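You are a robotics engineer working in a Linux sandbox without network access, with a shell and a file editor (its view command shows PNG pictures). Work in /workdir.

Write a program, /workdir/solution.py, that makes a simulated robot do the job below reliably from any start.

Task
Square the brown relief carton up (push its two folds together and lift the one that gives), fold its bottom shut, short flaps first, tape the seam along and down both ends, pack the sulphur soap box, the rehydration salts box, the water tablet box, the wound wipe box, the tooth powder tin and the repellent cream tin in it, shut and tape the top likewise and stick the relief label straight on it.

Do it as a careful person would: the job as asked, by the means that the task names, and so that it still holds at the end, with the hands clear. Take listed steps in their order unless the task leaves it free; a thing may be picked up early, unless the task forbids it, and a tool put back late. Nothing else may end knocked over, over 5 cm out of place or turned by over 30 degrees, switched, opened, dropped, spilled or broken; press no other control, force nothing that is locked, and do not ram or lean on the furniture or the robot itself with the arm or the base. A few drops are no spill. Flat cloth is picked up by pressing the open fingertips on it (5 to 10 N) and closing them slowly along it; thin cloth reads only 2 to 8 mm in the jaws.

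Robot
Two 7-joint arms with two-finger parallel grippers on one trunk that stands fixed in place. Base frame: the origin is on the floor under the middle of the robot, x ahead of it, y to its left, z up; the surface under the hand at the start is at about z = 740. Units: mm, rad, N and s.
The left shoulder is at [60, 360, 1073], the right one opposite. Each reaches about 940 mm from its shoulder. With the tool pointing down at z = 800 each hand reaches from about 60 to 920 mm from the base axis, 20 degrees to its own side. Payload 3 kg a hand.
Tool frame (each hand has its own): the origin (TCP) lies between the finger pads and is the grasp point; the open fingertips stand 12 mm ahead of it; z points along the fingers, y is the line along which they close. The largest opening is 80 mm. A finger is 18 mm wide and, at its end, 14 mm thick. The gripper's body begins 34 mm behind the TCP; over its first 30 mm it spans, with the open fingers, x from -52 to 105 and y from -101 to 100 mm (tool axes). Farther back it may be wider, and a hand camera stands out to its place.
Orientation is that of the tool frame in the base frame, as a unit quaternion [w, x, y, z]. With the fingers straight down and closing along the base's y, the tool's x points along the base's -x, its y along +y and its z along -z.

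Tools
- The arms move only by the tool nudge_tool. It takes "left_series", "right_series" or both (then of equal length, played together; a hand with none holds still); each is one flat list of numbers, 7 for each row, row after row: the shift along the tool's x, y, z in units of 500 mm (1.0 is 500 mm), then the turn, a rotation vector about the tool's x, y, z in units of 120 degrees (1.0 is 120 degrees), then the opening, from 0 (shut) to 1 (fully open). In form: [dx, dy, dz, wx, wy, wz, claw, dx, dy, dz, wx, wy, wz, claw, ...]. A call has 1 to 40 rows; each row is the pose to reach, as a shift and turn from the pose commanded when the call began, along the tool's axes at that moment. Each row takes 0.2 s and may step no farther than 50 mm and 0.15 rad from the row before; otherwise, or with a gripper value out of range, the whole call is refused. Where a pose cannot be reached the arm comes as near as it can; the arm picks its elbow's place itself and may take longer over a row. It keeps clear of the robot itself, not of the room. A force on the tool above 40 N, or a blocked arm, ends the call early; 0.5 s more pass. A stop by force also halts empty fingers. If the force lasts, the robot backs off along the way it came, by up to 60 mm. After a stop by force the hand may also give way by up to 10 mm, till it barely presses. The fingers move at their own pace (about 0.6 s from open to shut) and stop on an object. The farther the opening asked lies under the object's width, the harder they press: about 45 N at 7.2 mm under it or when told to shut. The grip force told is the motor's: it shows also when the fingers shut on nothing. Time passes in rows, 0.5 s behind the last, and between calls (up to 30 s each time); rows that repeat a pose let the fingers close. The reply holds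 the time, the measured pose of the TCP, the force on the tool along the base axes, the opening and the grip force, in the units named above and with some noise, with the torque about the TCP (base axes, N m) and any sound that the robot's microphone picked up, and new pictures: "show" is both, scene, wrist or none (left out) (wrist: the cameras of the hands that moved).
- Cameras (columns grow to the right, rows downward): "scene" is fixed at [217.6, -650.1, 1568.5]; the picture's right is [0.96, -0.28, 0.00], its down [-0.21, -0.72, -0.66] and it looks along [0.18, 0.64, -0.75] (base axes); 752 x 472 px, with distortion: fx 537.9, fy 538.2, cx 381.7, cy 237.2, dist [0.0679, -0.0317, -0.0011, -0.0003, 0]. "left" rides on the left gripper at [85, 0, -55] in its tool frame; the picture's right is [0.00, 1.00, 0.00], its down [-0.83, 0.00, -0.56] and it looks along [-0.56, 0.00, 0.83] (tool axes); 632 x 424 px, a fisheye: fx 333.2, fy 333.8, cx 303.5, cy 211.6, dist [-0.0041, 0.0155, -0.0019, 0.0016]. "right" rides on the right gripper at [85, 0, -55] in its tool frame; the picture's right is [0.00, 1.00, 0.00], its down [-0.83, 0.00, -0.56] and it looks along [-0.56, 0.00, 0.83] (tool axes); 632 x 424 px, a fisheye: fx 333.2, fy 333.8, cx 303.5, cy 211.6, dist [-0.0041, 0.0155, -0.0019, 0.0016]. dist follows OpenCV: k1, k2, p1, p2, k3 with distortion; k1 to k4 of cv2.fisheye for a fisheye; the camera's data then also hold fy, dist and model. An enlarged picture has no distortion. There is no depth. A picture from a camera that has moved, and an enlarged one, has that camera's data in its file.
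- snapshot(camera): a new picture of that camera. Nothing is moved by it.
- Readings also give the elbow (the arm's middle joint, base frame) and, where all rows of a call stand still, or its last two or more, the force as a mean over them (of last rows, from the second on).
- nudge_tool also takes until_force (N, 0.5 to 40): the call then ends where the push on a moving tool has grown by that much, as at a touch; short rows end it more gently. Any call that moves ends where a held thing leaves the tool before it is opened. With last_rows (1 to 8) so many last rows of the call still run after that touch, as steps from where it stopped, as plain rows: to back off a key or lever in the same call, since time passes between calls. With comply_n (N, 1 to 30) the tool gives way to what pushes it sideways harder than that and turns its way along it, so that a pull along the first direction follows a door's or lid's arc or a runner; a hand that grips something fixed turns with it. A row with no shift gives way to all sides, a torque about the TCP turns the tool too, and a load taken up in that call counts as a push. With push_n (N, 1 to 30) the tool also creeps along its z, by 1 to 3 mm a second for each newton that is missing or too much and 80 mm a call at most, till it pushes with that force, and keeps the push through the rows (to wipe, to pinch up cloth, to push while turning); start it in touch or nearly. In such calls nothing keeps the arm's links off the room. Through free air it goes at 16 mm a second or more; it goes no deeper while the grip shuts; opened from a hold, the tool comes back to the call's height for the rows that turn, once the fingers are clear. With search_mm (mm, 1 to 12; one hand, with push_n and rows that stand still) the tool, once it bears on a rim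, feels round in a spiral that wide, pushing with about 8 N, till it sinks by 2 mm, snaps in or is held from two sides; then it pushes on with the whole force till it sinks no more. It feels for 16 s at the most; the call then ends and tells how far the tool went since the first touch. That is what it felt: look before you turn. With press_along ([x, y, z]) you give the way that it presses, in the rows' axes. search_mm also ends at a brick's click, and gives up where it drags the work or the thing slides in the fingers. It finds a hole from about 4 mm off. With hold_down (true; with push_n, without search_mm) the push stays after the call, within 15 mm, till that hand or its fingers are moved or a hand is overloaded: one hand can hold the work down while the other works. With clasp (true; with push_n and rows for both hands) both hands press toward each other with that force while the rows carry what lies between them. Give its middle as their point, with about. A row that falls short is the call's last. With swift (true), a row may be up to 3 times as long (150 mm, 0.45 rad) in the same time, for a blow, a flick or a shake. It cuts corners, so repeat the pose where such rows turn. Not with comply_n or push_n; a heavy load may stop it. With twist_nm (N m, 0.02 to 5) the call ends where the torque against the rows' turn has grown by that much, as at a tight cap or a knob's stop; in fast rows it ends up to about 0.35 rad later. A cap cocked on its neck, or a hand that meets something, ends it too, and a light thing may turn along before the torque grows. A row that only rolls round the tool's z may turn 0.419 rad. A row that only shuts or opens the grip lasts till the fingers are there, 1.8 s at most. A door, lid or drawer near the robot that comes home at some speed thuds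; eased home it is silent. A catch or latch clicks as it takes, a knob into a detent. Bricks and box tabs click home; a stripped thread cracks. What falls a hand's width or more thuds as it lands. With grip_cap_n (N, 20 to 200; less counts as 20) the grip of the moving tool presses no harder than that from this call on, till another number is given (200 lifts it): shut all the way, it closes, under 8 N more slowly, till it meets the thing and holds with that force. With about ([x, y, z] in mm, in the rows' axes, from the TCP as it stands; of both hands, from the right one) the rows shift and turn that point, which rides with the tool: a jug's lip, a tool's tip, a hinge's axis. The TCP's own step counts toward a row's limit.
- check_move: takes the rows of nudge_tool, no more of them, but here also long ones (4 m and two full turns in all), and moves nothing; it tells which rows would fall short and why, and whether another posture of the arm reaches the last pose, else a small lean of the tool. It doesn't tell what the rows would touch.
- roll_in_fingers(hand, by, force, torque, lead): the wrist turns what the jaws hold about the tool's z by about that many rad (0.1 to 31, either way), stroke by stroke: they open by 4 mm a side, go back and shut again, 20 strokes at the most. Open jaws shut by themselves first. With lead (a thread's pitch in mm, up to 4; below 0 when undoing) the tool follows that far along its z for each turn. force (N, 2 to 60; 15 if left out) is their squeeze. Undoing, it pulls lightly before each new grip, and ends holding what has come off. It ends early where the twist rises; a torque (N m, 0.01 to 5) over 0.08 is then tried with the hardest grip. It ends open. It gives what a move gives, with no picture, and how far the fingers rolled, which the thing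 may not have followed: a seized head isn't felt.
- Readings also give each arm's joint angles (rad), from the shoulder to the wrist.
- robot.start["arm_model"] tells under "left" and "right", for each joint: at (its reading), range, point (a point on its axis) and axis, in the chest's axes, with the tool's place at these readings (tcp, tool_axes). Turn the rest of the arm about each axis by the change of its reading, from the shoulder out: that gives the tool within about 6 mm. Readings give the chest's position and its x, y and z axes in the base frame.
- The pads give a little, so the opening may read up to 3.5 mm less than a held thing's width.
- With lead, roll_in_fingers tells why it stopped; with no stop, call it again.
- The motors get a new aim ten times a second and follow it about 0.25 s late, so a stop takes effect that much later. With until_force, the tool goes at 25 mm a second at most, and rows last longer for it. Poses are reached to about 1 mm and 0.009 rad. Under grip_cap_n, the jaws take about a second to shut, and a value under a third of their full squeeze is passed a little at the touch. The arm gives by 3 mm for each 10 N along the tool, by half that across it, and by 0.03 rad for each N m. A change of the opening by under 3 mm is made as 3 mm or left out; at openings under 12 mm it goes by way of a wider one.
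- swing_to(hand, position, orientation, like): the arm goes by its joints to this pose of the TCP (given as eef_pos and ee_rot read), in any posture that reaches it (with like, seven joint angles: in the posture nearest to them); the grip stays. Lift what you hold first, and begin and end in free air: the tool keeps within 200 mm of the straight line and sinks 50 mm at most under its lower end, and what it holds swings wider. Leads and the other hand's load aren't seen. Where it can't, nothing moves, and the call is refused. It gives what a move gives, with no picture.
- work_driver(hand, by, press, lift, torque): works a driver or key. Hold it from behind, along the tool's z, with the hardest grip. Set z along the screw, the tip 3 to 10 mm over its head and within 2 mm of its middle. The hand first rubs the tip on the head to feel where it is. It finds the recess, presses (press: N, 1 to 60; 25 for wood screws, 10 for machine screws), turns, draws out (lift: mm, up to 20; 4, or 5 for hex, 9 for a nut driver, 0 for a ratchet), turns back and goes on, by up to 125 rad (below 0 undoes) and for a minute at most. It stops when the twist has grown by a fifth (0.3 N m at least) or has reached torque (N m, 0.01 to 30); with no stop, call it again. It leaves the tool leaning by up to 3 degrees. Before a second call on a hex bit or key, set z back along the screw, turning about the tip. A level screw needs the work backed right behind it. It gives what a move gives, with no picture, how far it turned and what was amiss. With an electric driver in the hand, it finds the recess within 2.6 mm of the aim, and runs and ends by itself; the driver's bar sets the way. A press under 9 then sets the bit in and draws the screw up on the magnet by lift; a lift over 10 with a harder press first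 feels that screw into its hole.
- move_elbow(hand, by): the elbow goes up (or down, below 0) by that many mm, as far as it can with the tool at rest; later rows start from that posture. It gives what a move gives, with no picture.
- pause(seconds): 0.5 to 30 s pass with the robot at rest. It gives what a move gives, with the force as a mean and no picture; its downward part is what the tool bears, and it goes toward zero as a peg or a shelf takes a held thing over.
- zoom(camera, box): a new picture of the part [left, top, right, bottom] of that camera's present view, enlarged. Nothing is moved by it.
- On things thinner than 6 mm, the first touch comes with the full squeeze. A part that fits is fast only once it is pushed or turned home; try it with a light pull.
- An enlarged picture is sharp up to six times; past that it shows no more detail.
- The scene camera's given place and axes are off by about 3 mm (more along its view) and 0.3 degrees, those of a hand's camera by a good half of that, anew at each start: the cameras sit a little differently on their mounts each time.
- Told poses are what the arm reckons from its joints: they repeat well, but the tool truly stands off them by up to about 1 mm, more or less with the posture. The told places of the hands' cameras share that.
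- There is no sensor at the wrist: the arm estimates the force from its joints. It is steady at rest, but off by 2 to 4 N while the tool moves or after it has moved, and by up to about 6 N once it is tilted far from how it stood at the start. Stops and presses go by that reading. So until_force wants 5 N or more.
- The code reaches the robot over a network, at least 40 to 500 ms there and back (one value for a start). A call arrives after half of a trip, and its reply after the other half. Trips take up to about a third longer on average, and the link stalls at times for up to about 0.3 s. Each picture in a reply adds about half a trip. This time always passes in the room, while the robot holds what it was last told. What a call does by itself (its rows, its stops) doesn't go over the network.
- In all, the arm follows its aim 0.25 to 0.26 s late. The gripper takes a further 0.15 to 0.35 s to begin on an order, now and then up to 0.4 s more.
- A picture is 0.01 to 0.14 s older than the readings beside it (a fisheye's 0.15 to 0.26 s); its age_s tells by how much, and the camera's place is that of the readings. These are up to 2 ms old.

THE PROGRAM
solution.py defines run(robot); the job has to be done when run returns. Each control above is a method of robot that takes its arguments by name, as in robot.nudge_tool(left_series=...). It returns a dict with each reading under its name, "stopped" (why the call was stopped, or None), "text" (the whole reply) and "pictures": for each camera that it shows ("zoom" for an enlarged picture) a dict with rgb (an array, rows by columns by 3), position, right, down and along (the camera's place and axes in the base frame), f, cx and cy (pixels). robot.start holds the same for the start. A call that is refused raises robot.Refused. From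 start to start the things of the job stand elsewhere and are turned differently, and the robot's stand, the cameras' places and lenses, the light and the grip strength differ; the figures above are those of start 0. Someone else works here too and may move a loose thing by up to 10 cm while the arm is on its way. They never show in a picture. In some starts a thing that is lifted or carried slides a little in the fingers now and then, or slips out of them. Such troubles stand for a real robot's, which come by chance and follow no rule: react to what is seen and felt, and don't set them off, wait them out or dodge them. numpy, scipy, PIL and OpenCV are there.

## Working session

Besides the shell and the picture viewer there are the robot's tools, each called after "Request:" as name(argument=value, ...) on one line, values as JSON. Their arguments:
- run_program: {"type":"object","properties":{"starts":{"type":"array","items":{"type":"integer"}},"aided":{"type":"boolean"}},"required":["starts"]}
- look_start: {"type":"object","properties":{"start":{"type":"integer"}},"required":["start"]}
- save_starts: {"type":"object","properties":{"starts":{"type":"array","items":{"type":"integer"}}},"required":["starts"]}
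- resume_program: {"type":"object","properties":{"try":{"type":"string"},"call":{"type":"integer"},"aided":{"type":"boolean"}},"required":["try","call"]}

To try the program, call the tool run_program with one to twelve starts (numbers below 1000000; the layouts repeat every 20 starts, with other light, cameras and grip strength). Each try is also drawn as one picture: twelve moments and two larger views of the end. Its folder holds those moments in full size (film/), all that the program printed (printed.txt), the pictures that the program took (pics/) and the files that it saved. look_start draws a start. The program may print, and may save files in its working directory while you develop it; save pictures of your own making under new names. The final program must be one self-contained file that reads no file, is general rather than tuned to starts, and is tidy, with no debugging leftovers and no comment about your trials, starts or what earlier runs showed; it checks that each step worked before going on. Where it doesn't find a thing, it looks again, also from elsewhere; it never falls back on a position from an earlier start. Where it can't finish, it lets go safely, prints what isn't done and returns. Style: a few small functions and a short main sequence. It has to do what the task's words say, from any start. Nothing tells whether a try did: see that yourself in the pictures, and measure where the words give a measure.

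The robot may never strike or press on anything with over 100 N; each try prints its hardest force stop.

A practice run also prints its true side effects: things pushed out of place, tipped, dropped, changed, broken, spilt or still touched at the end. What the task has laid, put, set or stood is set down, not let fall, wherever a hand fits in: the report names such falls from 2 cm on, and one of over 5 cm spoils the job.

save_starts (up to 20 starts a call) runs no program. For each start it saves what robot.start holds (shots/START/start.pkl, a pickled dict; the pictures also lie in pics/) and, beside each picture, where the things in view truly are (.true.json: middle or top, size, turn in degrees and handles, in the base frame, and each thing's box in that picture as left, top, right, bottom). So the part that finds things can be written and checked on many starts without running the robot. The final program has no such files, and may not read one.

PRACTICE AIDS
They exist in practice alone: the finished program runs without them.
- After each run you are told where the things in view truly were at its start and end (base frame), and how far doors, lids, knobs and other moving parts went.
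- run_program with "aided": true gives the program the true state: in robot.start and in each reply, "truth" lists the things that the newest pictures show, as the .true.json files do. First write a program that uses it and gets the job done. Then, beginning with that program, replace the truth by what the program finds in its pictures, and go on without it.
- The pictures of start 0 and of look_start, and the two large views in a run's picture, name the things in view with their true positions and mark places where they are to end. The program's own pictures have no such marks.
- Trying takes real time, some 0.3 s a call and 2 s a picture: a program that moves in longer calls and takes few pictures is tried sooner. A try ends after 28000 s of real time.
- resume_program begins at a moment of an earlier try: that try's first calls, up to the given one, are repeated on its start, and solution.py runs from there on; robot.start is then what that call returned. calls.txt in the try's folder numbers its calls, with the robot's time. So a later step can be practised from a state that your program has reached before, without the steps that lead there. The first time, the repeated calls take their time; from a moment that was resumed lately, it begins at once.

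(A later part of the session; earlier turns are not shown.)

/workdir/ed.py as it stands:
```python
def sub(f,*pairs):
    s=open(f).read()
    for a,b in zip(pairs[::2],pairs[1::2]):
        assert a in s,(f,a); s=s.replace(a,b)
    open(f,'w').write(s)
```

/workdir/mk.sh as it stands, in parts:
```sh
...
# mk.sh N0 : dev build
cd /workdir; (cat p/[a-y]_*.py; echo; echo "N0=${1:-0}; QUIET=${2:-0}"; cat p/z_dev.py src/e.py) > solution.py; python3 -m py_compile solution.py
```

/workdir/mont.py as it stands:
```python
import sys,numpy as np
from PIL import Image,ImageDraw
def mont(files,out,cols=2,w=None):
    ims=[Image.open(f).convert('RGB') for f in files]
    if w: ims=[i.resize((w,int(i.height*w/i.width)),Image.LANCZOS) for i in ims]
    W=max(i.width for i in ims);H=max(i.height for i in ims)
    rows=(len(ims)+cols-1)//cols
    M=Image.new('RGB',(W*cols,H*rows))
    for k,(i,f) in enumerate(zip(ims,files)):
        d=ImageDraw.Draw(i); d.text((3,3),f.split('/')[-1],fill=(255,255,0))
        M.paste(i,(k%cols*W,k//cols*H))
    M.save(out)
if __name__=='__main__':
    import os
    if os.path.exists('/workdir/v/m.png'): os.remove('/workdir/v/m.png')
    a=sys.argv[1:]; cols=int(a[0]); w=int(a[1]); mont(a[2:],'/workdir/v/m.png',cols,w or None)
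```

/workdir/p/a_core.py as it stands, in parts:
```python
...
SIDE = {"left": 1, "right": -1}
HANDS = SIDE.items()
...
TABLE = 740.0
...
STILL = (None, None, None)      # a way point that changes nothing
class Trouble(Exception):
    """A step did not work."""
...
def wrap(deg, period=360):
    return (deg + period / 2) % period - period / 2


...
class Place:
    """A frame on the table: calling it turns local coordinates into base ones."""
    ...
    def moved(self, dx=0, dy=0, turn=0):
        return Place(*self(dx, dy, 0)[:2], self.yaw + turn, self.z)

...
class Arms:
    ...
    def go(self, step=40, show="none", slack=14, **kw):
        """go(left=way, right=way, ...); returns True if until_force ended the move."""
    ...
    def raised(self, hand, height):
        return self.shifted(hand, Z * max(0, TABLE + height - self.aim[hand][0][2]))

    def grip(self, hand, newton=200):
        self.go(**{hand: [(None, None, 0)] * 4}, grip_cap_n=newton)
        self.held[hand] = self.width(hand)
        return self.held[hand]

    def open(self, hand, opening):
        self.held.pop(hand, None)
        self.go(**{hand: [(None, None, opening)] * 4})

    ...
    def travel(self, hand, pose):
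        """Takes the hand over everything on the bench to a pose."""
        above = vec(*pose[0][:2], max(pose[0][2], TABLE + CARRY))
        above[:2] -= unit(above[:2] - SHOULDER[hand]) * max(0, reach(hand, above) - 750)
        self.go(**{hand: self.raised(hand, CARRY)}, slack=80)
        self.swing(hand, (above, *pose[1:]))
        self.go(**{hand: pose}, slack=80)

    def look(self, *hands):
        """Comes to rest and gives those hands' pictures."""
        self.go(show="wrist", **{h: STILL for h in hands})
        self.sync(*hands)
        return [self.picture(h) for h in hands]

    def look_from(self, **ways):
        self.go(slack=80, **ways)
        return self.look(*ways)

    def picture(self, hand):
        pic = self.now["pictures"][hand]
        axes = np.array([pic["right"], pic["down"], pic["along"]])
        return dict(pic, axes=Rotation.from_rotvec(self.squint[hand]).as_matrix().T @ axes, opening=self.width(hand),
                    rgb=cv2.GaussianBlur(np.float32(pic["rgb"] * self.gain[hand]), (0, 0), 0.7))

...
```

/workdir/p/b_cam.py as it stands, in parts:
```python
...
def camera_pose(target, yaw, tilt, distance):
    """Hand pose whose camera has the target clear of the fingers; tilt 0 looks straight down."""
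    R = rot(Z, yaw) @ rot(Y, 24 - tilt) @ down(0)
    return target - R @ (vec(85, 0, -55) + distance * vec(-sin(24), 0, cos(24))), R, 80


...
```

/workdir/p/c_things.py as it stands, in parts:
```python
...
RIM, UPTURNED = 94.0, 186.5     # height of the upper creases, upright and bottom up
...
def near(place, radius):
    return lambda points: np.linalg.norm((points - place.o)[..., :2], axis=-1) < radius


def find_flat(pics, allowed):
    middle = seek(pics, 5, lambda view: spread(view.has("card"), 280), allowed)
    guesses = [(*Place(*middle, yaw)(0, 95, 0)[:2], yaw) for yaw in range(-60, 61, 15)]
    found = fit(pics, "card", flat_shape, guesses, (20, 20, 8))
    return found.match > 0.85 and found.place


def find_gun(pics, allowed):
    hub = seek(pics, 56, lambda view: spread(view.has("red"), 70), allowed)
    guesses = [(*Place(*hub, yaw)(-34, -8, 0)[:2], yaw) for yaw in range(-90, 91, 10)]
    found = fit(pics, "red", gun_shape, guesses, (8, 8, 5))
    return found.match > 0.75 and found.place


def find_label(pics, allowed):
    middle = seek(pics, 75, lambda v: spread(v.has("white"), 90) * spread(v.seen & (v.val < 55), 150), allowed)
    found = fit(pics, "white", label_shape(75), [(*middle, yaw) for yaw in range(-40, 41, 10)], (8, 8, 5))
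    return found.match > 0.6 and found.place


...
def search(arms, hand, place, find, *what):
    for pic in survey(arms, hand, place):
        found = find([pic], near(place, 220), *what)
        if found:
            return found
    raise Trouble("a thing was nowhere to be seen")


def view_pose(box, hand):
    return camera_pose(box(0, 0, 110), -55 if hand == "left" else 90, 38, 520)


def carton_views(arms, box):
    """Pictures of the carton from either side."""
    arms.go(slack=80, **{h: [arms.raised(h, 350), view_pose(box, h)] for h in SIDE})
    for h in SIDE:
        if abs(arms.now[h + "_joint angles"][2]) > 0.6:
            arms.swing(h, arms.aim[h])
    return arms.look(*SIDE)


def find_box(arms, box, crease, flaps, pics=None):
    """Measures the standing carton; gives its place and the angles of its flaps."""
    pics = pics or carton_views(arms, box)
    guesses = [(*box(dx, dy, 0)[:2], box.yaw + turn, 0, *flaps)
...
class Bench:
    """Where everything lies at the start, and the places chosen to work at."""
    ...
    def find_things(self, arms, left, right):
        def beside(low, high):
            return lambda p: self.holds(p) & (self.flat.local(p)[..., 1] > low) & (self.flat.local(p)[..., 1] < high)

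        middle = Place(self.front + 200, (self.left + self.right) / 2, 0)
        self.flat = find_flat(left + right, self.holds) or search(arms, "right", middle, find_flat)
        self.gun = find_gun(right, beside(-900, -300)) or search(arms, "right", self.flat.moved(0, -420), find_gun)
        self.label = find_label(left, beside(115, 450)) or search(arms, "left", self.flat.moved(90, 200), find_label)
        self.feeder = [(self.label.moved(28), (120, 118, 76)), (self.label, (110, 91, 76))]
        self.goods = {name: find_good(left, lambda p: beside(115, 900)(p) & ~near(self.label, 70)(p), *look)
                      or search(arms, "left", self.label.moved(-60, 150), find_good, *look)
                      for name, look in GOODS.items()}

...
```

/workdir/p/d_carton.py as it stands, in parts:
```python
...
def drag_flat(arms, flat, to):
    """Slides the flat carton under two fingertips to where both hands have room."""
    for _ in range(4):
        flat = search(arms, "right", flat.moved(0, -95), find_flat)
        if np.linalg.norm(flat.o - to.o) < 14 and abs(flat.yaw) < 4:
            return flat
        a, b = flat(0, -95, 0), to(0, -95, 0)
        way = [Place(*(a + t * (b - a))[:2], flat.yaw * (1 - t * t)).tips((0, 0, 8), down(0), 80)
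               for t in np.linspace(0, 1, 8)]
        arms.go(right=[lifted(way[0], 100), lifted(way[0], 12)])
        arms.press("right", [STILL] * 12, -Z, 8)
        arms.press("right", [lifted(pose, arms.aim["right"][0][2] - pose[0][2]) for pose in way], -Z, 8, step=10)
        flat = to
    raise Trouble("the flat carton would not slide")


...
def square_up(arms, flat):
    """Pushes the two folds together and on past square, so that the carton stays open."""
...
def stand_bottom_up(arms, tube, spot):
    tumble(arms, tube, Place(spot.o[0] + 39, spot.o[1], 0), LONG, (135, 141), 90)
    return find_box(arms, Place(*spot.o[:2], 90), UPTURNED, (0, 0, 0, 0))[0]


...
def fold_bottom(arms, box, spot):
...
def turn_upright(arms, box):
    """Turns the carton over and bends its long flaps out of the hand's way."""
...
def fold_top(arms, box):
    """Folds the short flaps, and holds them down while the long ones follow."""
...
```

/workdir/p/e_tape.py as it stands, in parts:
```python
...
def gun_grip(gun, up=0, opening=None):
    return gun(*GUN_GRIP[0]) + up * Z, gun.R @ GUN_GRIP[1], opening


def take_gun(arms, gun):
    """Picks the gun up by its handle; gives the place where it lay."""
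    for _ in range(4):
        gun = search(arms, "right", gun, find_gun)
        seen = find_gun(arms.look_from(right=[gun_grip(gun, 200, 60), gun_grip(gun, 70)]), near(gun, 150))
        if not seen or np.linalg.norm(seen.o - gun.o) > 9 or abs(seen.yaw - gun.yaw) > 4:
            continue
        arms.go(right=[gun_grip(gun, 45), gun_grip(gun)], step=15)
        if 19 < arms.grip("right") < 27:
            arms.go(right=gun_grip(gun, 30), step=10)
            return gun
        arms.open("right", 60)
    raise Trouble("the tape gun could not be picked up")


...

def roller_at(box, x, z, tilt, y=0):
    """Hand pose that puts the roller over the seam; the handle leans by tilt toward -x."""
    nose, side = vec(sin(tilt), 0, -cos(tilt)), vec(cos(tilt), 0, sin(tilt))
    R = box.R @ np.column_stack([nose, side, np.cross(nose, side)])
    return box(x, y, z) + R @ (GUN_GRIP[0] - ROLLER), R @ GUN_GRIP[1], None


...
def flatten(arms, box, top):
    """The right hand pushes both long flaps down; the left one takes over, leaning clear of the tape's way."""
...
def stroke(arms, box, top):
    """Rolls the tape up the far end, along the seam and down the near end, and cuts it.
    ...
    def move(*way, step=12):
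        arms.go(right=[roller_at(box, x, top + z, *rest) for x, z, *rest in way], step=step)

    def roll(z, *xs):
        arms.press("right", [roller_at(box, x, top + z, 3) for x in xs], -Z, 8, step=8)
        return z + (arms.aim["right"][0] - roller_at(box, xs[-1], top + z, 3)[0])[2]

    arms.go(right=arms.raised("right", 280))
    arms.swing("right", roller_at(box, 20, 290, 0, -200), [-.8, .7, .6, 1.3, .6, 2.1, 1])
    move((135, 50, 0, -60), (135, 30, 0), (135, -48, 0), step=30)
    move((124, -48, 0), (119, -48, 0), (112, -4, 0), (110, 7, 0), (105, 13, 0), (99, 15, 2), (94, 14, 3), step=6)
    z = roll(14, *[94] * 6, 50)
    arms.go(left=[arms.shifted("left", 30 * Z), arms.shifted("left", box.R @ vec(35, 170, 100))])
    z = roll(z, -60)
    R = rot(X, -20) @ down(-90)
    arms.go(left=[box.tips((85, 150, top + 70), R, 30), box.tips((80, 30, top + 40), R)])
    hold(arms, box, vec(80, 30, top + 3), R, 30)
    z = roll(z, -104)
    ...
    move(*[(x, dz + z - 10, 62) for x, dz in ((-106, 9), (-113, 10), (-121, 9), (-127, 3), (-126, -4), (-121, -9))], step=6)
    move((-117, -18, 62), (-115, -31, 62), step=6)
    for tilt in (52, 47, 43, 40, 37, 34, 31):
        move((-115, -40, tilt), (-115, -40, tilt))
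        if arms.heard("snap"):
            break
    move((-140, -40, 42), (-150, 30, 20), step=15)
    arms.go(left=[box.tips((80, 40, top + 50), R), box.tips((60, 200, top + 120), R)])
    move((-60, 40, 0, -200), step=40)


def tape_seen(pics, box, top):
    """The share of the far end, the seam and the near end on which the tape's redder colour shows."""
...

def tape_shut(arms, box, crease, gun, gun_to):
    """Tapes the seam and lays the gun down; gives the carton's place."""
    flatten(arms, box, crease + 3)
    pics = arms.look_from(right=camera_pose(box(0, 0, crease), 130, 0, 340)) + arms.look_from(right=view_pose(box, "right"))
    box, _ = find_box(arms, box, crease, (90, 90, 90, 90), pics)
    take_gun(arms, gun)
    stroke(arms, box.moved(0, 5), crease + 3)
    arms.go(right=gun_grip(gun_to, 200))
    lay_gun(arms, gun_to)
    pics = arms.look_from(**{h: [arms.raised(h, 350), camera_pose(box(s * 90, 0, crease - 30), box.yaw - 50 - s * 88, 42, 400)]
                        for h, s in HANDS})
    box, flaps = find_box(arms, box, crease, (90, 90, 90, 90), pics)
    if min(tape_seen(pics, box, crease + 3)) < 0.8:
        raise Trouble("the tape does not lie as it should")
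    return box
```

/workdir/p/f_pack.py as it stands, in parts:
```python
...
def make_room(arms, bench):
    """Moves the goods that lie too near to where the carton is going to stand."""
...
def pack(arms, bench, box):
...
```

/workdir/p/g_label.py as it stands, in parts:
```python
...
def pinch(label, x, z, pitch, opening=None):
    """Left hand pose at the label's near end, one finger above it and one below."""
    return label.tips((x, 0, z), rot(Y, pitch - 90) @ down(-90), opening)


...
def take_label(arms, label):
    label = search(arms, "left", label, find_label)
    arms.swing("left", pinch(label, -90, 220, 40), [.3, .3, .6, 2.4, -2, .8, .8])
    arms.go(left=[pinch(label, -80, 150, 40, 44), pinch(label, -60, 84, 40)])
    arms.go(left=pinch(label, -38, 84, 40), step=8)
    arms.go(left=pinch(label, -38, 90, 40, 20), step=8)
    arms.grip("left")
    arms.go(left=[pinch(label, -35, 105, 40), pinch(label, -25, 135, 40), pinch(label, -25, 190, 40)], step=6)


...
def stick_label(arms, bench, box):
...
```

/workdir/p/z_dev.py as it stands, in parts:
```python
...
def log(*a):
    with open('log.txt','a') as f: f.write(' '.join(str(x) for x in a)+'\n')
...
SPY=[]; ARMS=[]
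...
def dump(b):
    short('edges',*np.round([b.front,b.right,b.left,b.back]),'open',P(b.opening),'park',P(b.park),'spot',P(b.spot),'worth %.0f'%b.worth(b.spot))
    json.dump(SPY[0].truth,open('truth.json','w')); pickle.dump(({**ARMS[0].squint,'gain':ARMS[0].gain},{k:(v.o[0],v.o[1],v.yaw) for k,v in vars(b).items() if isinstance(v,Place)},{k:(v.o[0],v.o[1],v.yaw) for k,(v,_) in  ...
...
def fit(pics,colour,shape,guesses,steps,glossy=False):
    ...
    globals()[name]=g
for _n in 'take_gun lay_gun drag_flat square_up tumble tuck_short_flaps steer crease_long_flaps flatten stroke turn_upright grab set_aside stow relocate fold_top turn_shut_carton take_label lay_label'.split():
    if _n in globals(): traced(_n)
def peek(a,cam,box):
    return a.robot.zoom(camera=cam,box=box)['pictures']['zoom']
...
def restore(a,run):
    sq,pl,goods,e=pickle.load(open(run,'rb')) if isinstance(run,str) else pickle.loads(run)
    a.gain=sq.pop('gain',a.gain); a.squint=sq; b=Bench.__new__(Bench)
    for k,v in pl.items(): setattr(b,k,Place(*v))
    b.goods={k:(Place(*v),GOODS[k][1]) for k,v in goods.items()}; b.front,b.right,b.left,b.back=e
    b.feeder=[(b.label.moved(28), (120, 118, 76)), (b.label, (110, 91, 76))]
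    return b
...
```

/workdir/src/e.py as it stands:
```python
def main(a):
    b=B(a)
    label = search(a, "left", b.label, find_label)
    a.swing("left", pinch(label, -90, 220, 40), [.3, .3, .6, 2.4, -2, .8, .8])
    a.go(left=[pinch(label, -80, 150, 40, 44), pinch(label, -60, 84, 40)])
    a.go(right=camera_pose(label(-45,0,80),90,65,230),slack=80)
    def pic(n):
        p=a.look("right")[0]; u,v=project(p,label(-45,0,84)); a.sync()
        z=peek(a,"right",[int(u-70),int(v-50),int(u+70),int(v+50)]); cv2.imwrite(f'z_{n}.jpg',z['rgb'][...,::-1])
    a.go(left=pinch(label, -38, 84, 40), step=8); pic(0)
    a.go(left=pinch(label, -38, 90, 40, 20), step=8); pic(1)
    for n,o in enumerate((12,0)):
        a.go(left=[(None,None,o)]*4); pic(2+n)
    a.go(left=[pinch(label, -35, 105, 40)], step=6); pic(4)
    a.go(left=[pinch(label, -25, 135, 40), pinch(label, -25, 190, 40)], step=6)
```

```bash
cd /workdir && cut -c1-150 runs/099_start11/log.txt; python3 mont.py 3 560 runs/099_start11/z_*.jpg
```

```text
306[921] l[334,-67,1221] F[-1,0,-2] q[-0.1,-0.6,0.9,2.1,0.5,1.2,-0.3] 
307[924]S l[475,93,1056] F[-1,0,-2] q[0.5,-0.1,0.0,2.2,0.0,1.1,-0.0] 
308[925] l[474,93,1056] F[-1,1,-2] q[0.5,-0.1,0.0,2.2,0.0,1.1,-0.0] 
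309[926] l[474,93,1056] F[-2,1,-2] q[0.5,-0.1,0.0,2.2,0.0,1.1,-0.0] 
  fit@309 relief label (516,66,0.2)  0.70 | [516,66,815] y-90 t0
310[929]S l[417,66,968] F[0,0,-3] q[0.5,-0.2,0.2,2.7,-1.7,0.5,0.7] 
311[931] l[447,65,832] F[0,-1,-1] q[0.6,0.3,0.2,2.5,-2.1,0.7,1.1] 
312[935] r[471,-44,929] F[-1,1,0] q[-0.1,0.1,0.7,2.4,1.2,0.6,-2.1] 
313[936] l[468,66,831] F[-1,-1,-2] q[0.6,0.3,0.2,2.5,-2.1,0.7,1.1] 
314[938] r[470,-44,929] F[-1,0,-1] q[-0.1,0.1,0.7,2.4,1.2,0.6,-2.1] 
316[940] l[467,65,839] F[-2,0,-2] q[0.5,0.3,0.2,2.5,-2.1,0.6,1.1] 
317[941] r[471,-44,929] F[-1,0,-1] q[-0.1,0.1,0.7,2.4,1.2,0.6,-2.1] 
319[943] l[469,66,838] F[0,0,-2] q[0.5,0.3,0.2,2.5,-2.1,0.6,1.1] 
320[944] r[471,-44,929] F[-1,0,-1] q[-0.1,0.1,0.7,2.4,1.2,0.6,-2.1] 
322[947] l[470,66,838] F[3,-2,0] w0.4 q[0.5,0.3,0.2,2.5,-2.1,0.6,1.1] 
323[948] r[471,-44,929] F[-1,0,-2] q[-0.1,0.1,0.7,2.4,1.2,0.6,-2.1] 
325[949] l[472,66,852] F[-2,1,-1] w0.4 q[0.5,0.3,0.2,2.5,-2.1,0.6,1.1] 
326[950] r[471,-44,929] F[-1,0,-2] q[-0.1,0.1,0.7,2.4,1.2,0.6,-2.1] 
328[954] l[481,66,938] F[0,1,-1] w0.4 q[0.5,0.0,0.1,2.5,-1.8,0.5,0.8] 
```

View /workdir/v/m.png

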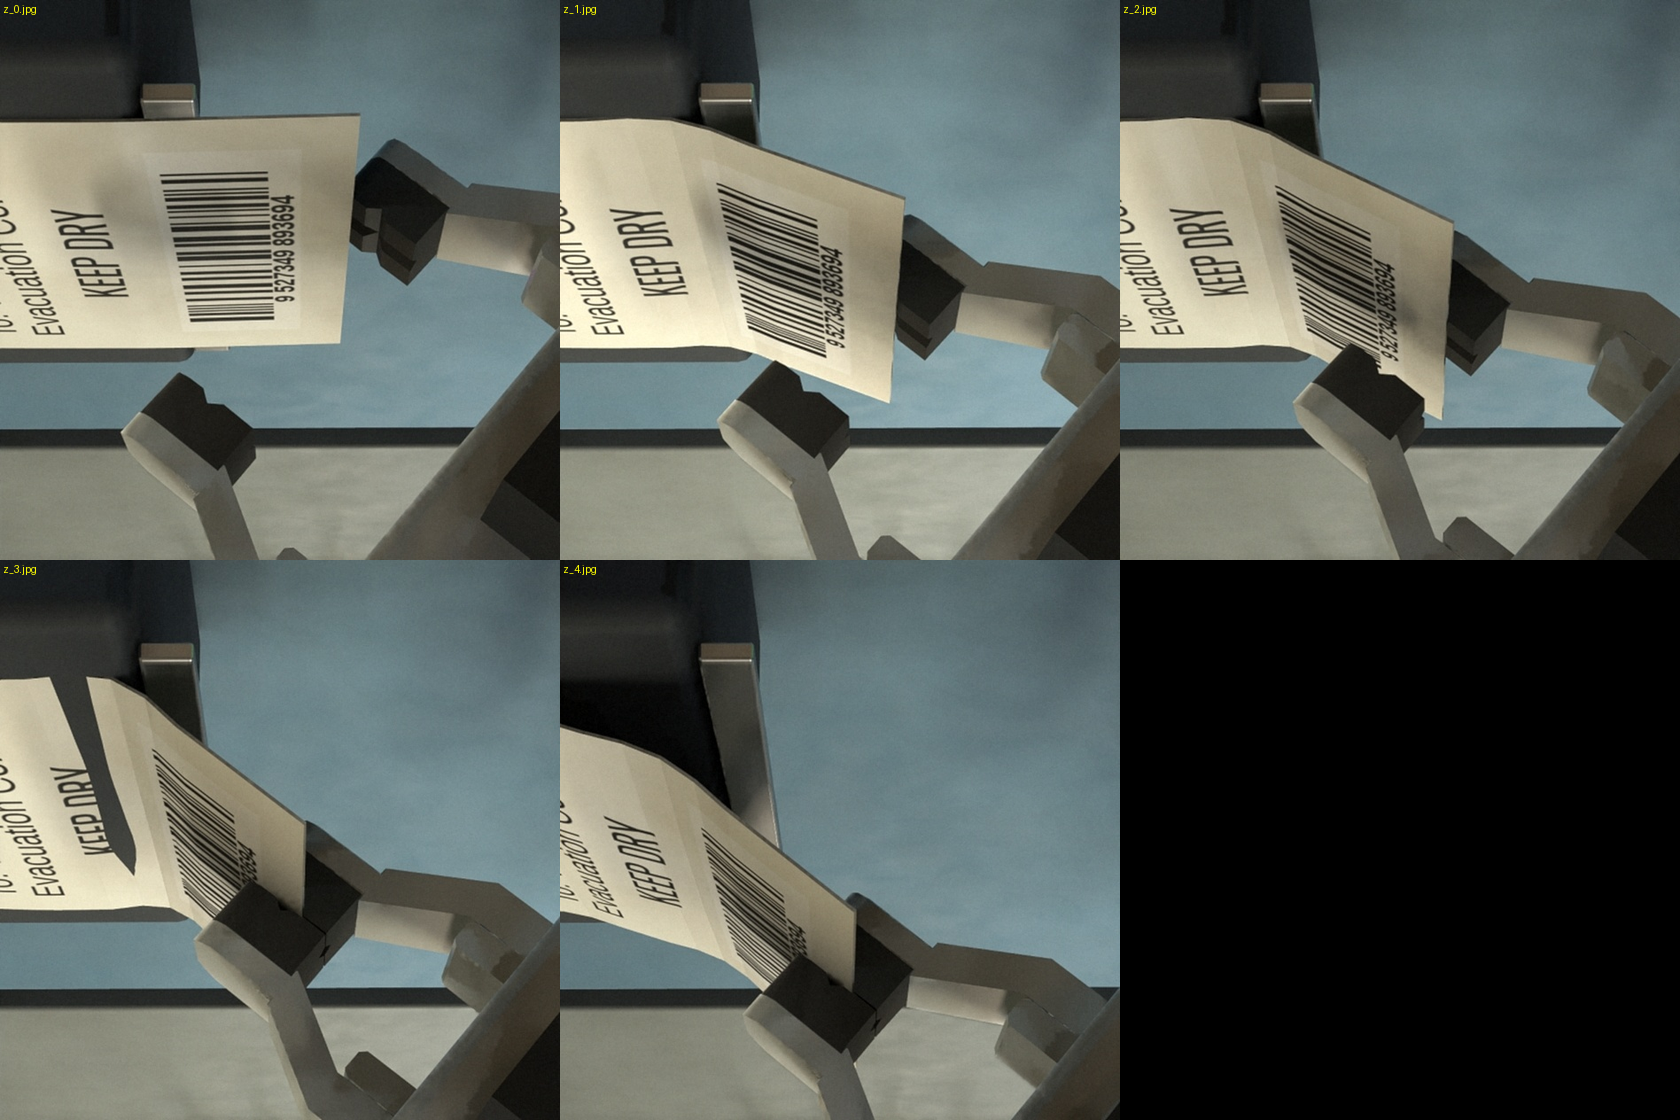

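```bash
cd /workdir && cat > /tmp/e2.py <<'E'
from ed import sub
s=open('p/e_tape.py').read()
a=s.index('def take_gun'); b=s.index('def roller_at')
s=s[:a]+'''def take_gun(arms, bench):
    """Grips the gun by its handle; the place where it first lay is its home."""
    for _ in range(4):
        gun = bench.gun = search(arms, "right", bench.gun, find_gun)
        arms.travel("right", gun_grip(gun, 70, 60))
        seen = find_gun(arms.look("right"), near(gun, 150))
        if not seen or not alike(seen, gun, 9, 4):
            continue
        arms.go(right=gun_grip(gun, 45))
        if not arms.go(right=gun_grip(gun), step=5, until_force=12) and 19 < arms.grip("right") < 27:
            bench.gun_home = bench.gun_home or gun
            return
        arms.open("right", 60)
    raise Trouble("the tape gun could not be picked up")


def use_gun(arms, bench, to, work=None):
    """Takes the gun up, works with it and lays it down at a place, unless it slips out on the way."""
    take_gun(arms, bench)
    try:
        INHAND(arms,'a')
        arms.go(right=gun_grip(bench.gun, 30), step=10)
        INHAND(arms,'b')
        if work:
            work()
        arms.go(right=[arms.raised("right", 120), gun_grip(to, 120), gun_grip(to, 20)], step=25)
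        arms.go(right=gun_grip(to, 1), step=5)
        bench.gun = to
    except Slipped:
        bench.gun = Place(*arms.aim["right"][0][:2], 0)
    arms.open("right", 60)
    arms.go(right=arms.raised("right", 180))


def move_gun(arms, bench, to):
    for _ in range(5):
        bench.gun = search(arms, "right", bench.gun, find_gun)
        if alike(bench.gun, to, 25, 12):
            return
        use_gun(arms, bench, to)
    raise Trouble("the tape gun could not be put in its place")


'''+s[b:]
a=s.index('def tape_shut')
s=s[:a]+'''def tape_shut(arms, bench, box, crease, gun_to):
    """Tapes the seam and lays the gun down; gives the carton's place."""
    for _ in range(4):
        flatten(arms, box, crease + 3)
        pics = [arms.look_from(right=pose)[0]
                for pose in (camera_pose(box(0, 0, crease), 130, 0, 340), view_pose(box, "right"))]
        box, _ = find_box(arms, box, crease, (90, 90, 90, 90), pics)
        use_gun(arms, bench, gun_to, lambda: stroke(arms, box.moved(0, 5), crease + 3))
        pics = look_round(arms, {h: camera_pose(box(s * 90, 0, crease - 30), box.yaw - 50 - s * 88, 42, 400) for h, s in HANDS})
        box, _ = find_box(arms, box, crease, (80, 90, 80, 90), pics)
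        if min(tape_seen(pics, box, crease + 3)) > 0.8:
            move_gun(arms, bench, gun_to)
            return box
    raise Trouble("the tape does not lie as it should")
'''
open('p/e_tape.py','w').write(s)
sub('p/e_tape.py','''    move((135, 50, 0, -60), (135, 30, 0)''','''    INHAND(arms,'c')
    move((135, 50, 0, -60), (135, 30, 0)''',
'''    move((-60, 40, 0, -200), step=40)
''','''    move((-60, 40, 0, -200), step=40)
    INHAND(arms,'d')
    arms.go(right=arms.raised("right", 230))
''',
'''arms.go(right=[arms.raised("right", 120), gun_grip(to, 120), gun_grip(to, 20)], step=25)''',
'''arms.go(right=arms.raised("right", 120))
        arms.go(right=[gun_grip(to, arms.aim["right"][0][2] - TABLE - 30), gun_grip(to, 20)], step=30)''')
sub('p/c_things.py',
'''def carton_views(arms, box):
    """Pictures of the carton from either side."""
    arms.go(slack=80, **{h: [arms.raised(h, 350), view_pose(box, h)] for h in SIDE})
''','''def look_round(arms, poses):
    """Pictures from a high pose of each hand; an elbow that has wandered is brought back on top."""
    arms.go(slack=80, **{h: [arms.raised(h, 350), poses[h]] for h in SIDE})
''',
'''    return arms.look(*SIDE)
''','''    return arms.look(*SIDE)


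def carton_views(arms, box):
    return look_round(arms, {h: view_pose(box, h) for h in SIDE})
''',
'''def find_flat(''','''def alike(a, b, distance, turn):
    return near(a, distance)(b.o) and abs(wrap(a.yaw - b.yaw)) < turn


def find_flat(''',
'for yaw in range(-90, 91, 10)]\n    found = fit(pics, "red"','for yaw in range(-180, 180, 10)]\n    found = fit(pics, "red"',
'''        self.label = find_label(left''','''        self.gun_home = None
        self.label = find_label(left''')
sub('p/d_carton.py','if np.linalg.norm(flat.o - to.o) < 14 and abs(flat.yaw) < 4:','if alike(flat, to, 14, 4):')
sub('p/g_label.py','''    arms.go(left=pinch(label, -38, 90, 40, 20), step=8)
''','''    arms.go(left=pinch(label, -38, 90, 40, 20), step=8)
    arms.open("left", 12)
''')
sub('p/z_dev.py','take_gun lay_gun','take_gun move_gun',"    b.goods={k:","    b.gun_home=b.gun; b.goods={k:",
'def peek(','''def INHAND(a,n):
    a.go(show="wrist",right=STILL); p=a.picture("right"); pickle.dump((a.now['pictures']['right'],a.pose('right'),a.squint['right'],a.gain['right'],SPY[0].new.get('red tape gun')),open(f'in_{SPY[0].n:03d}{n}.pkl','wb'))
def peek(''')
open('src/full.py','w').write('''def main(a):
    b=Bench(a); dump(b)
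    make_room(a,b)
    move_gun(a,b,b.park)
    flat=drag_flat(a,b.flat,b.opening)
    tube=square_up(a,flat)
    box=stand_bottom_up(a,tube,b.spot)
    box=fold_bottom(a,box,b.spot)
    box=tape_shut(a,b,box,UPTURNED,b.park)
    box=turn_upright(a,box)
    box=pack(a,b,box)
    box=fold_top(a,box)
    box=tape_shut(a,b,box,RIM,b.gun_home or b.gun)
    stick_label(a,b,box)
    log('DONE')
''')
E
python3 /tmp/e2.py && cp src/full.py src/e.py && ./mk.sh 0
```

```text
(no output)
```

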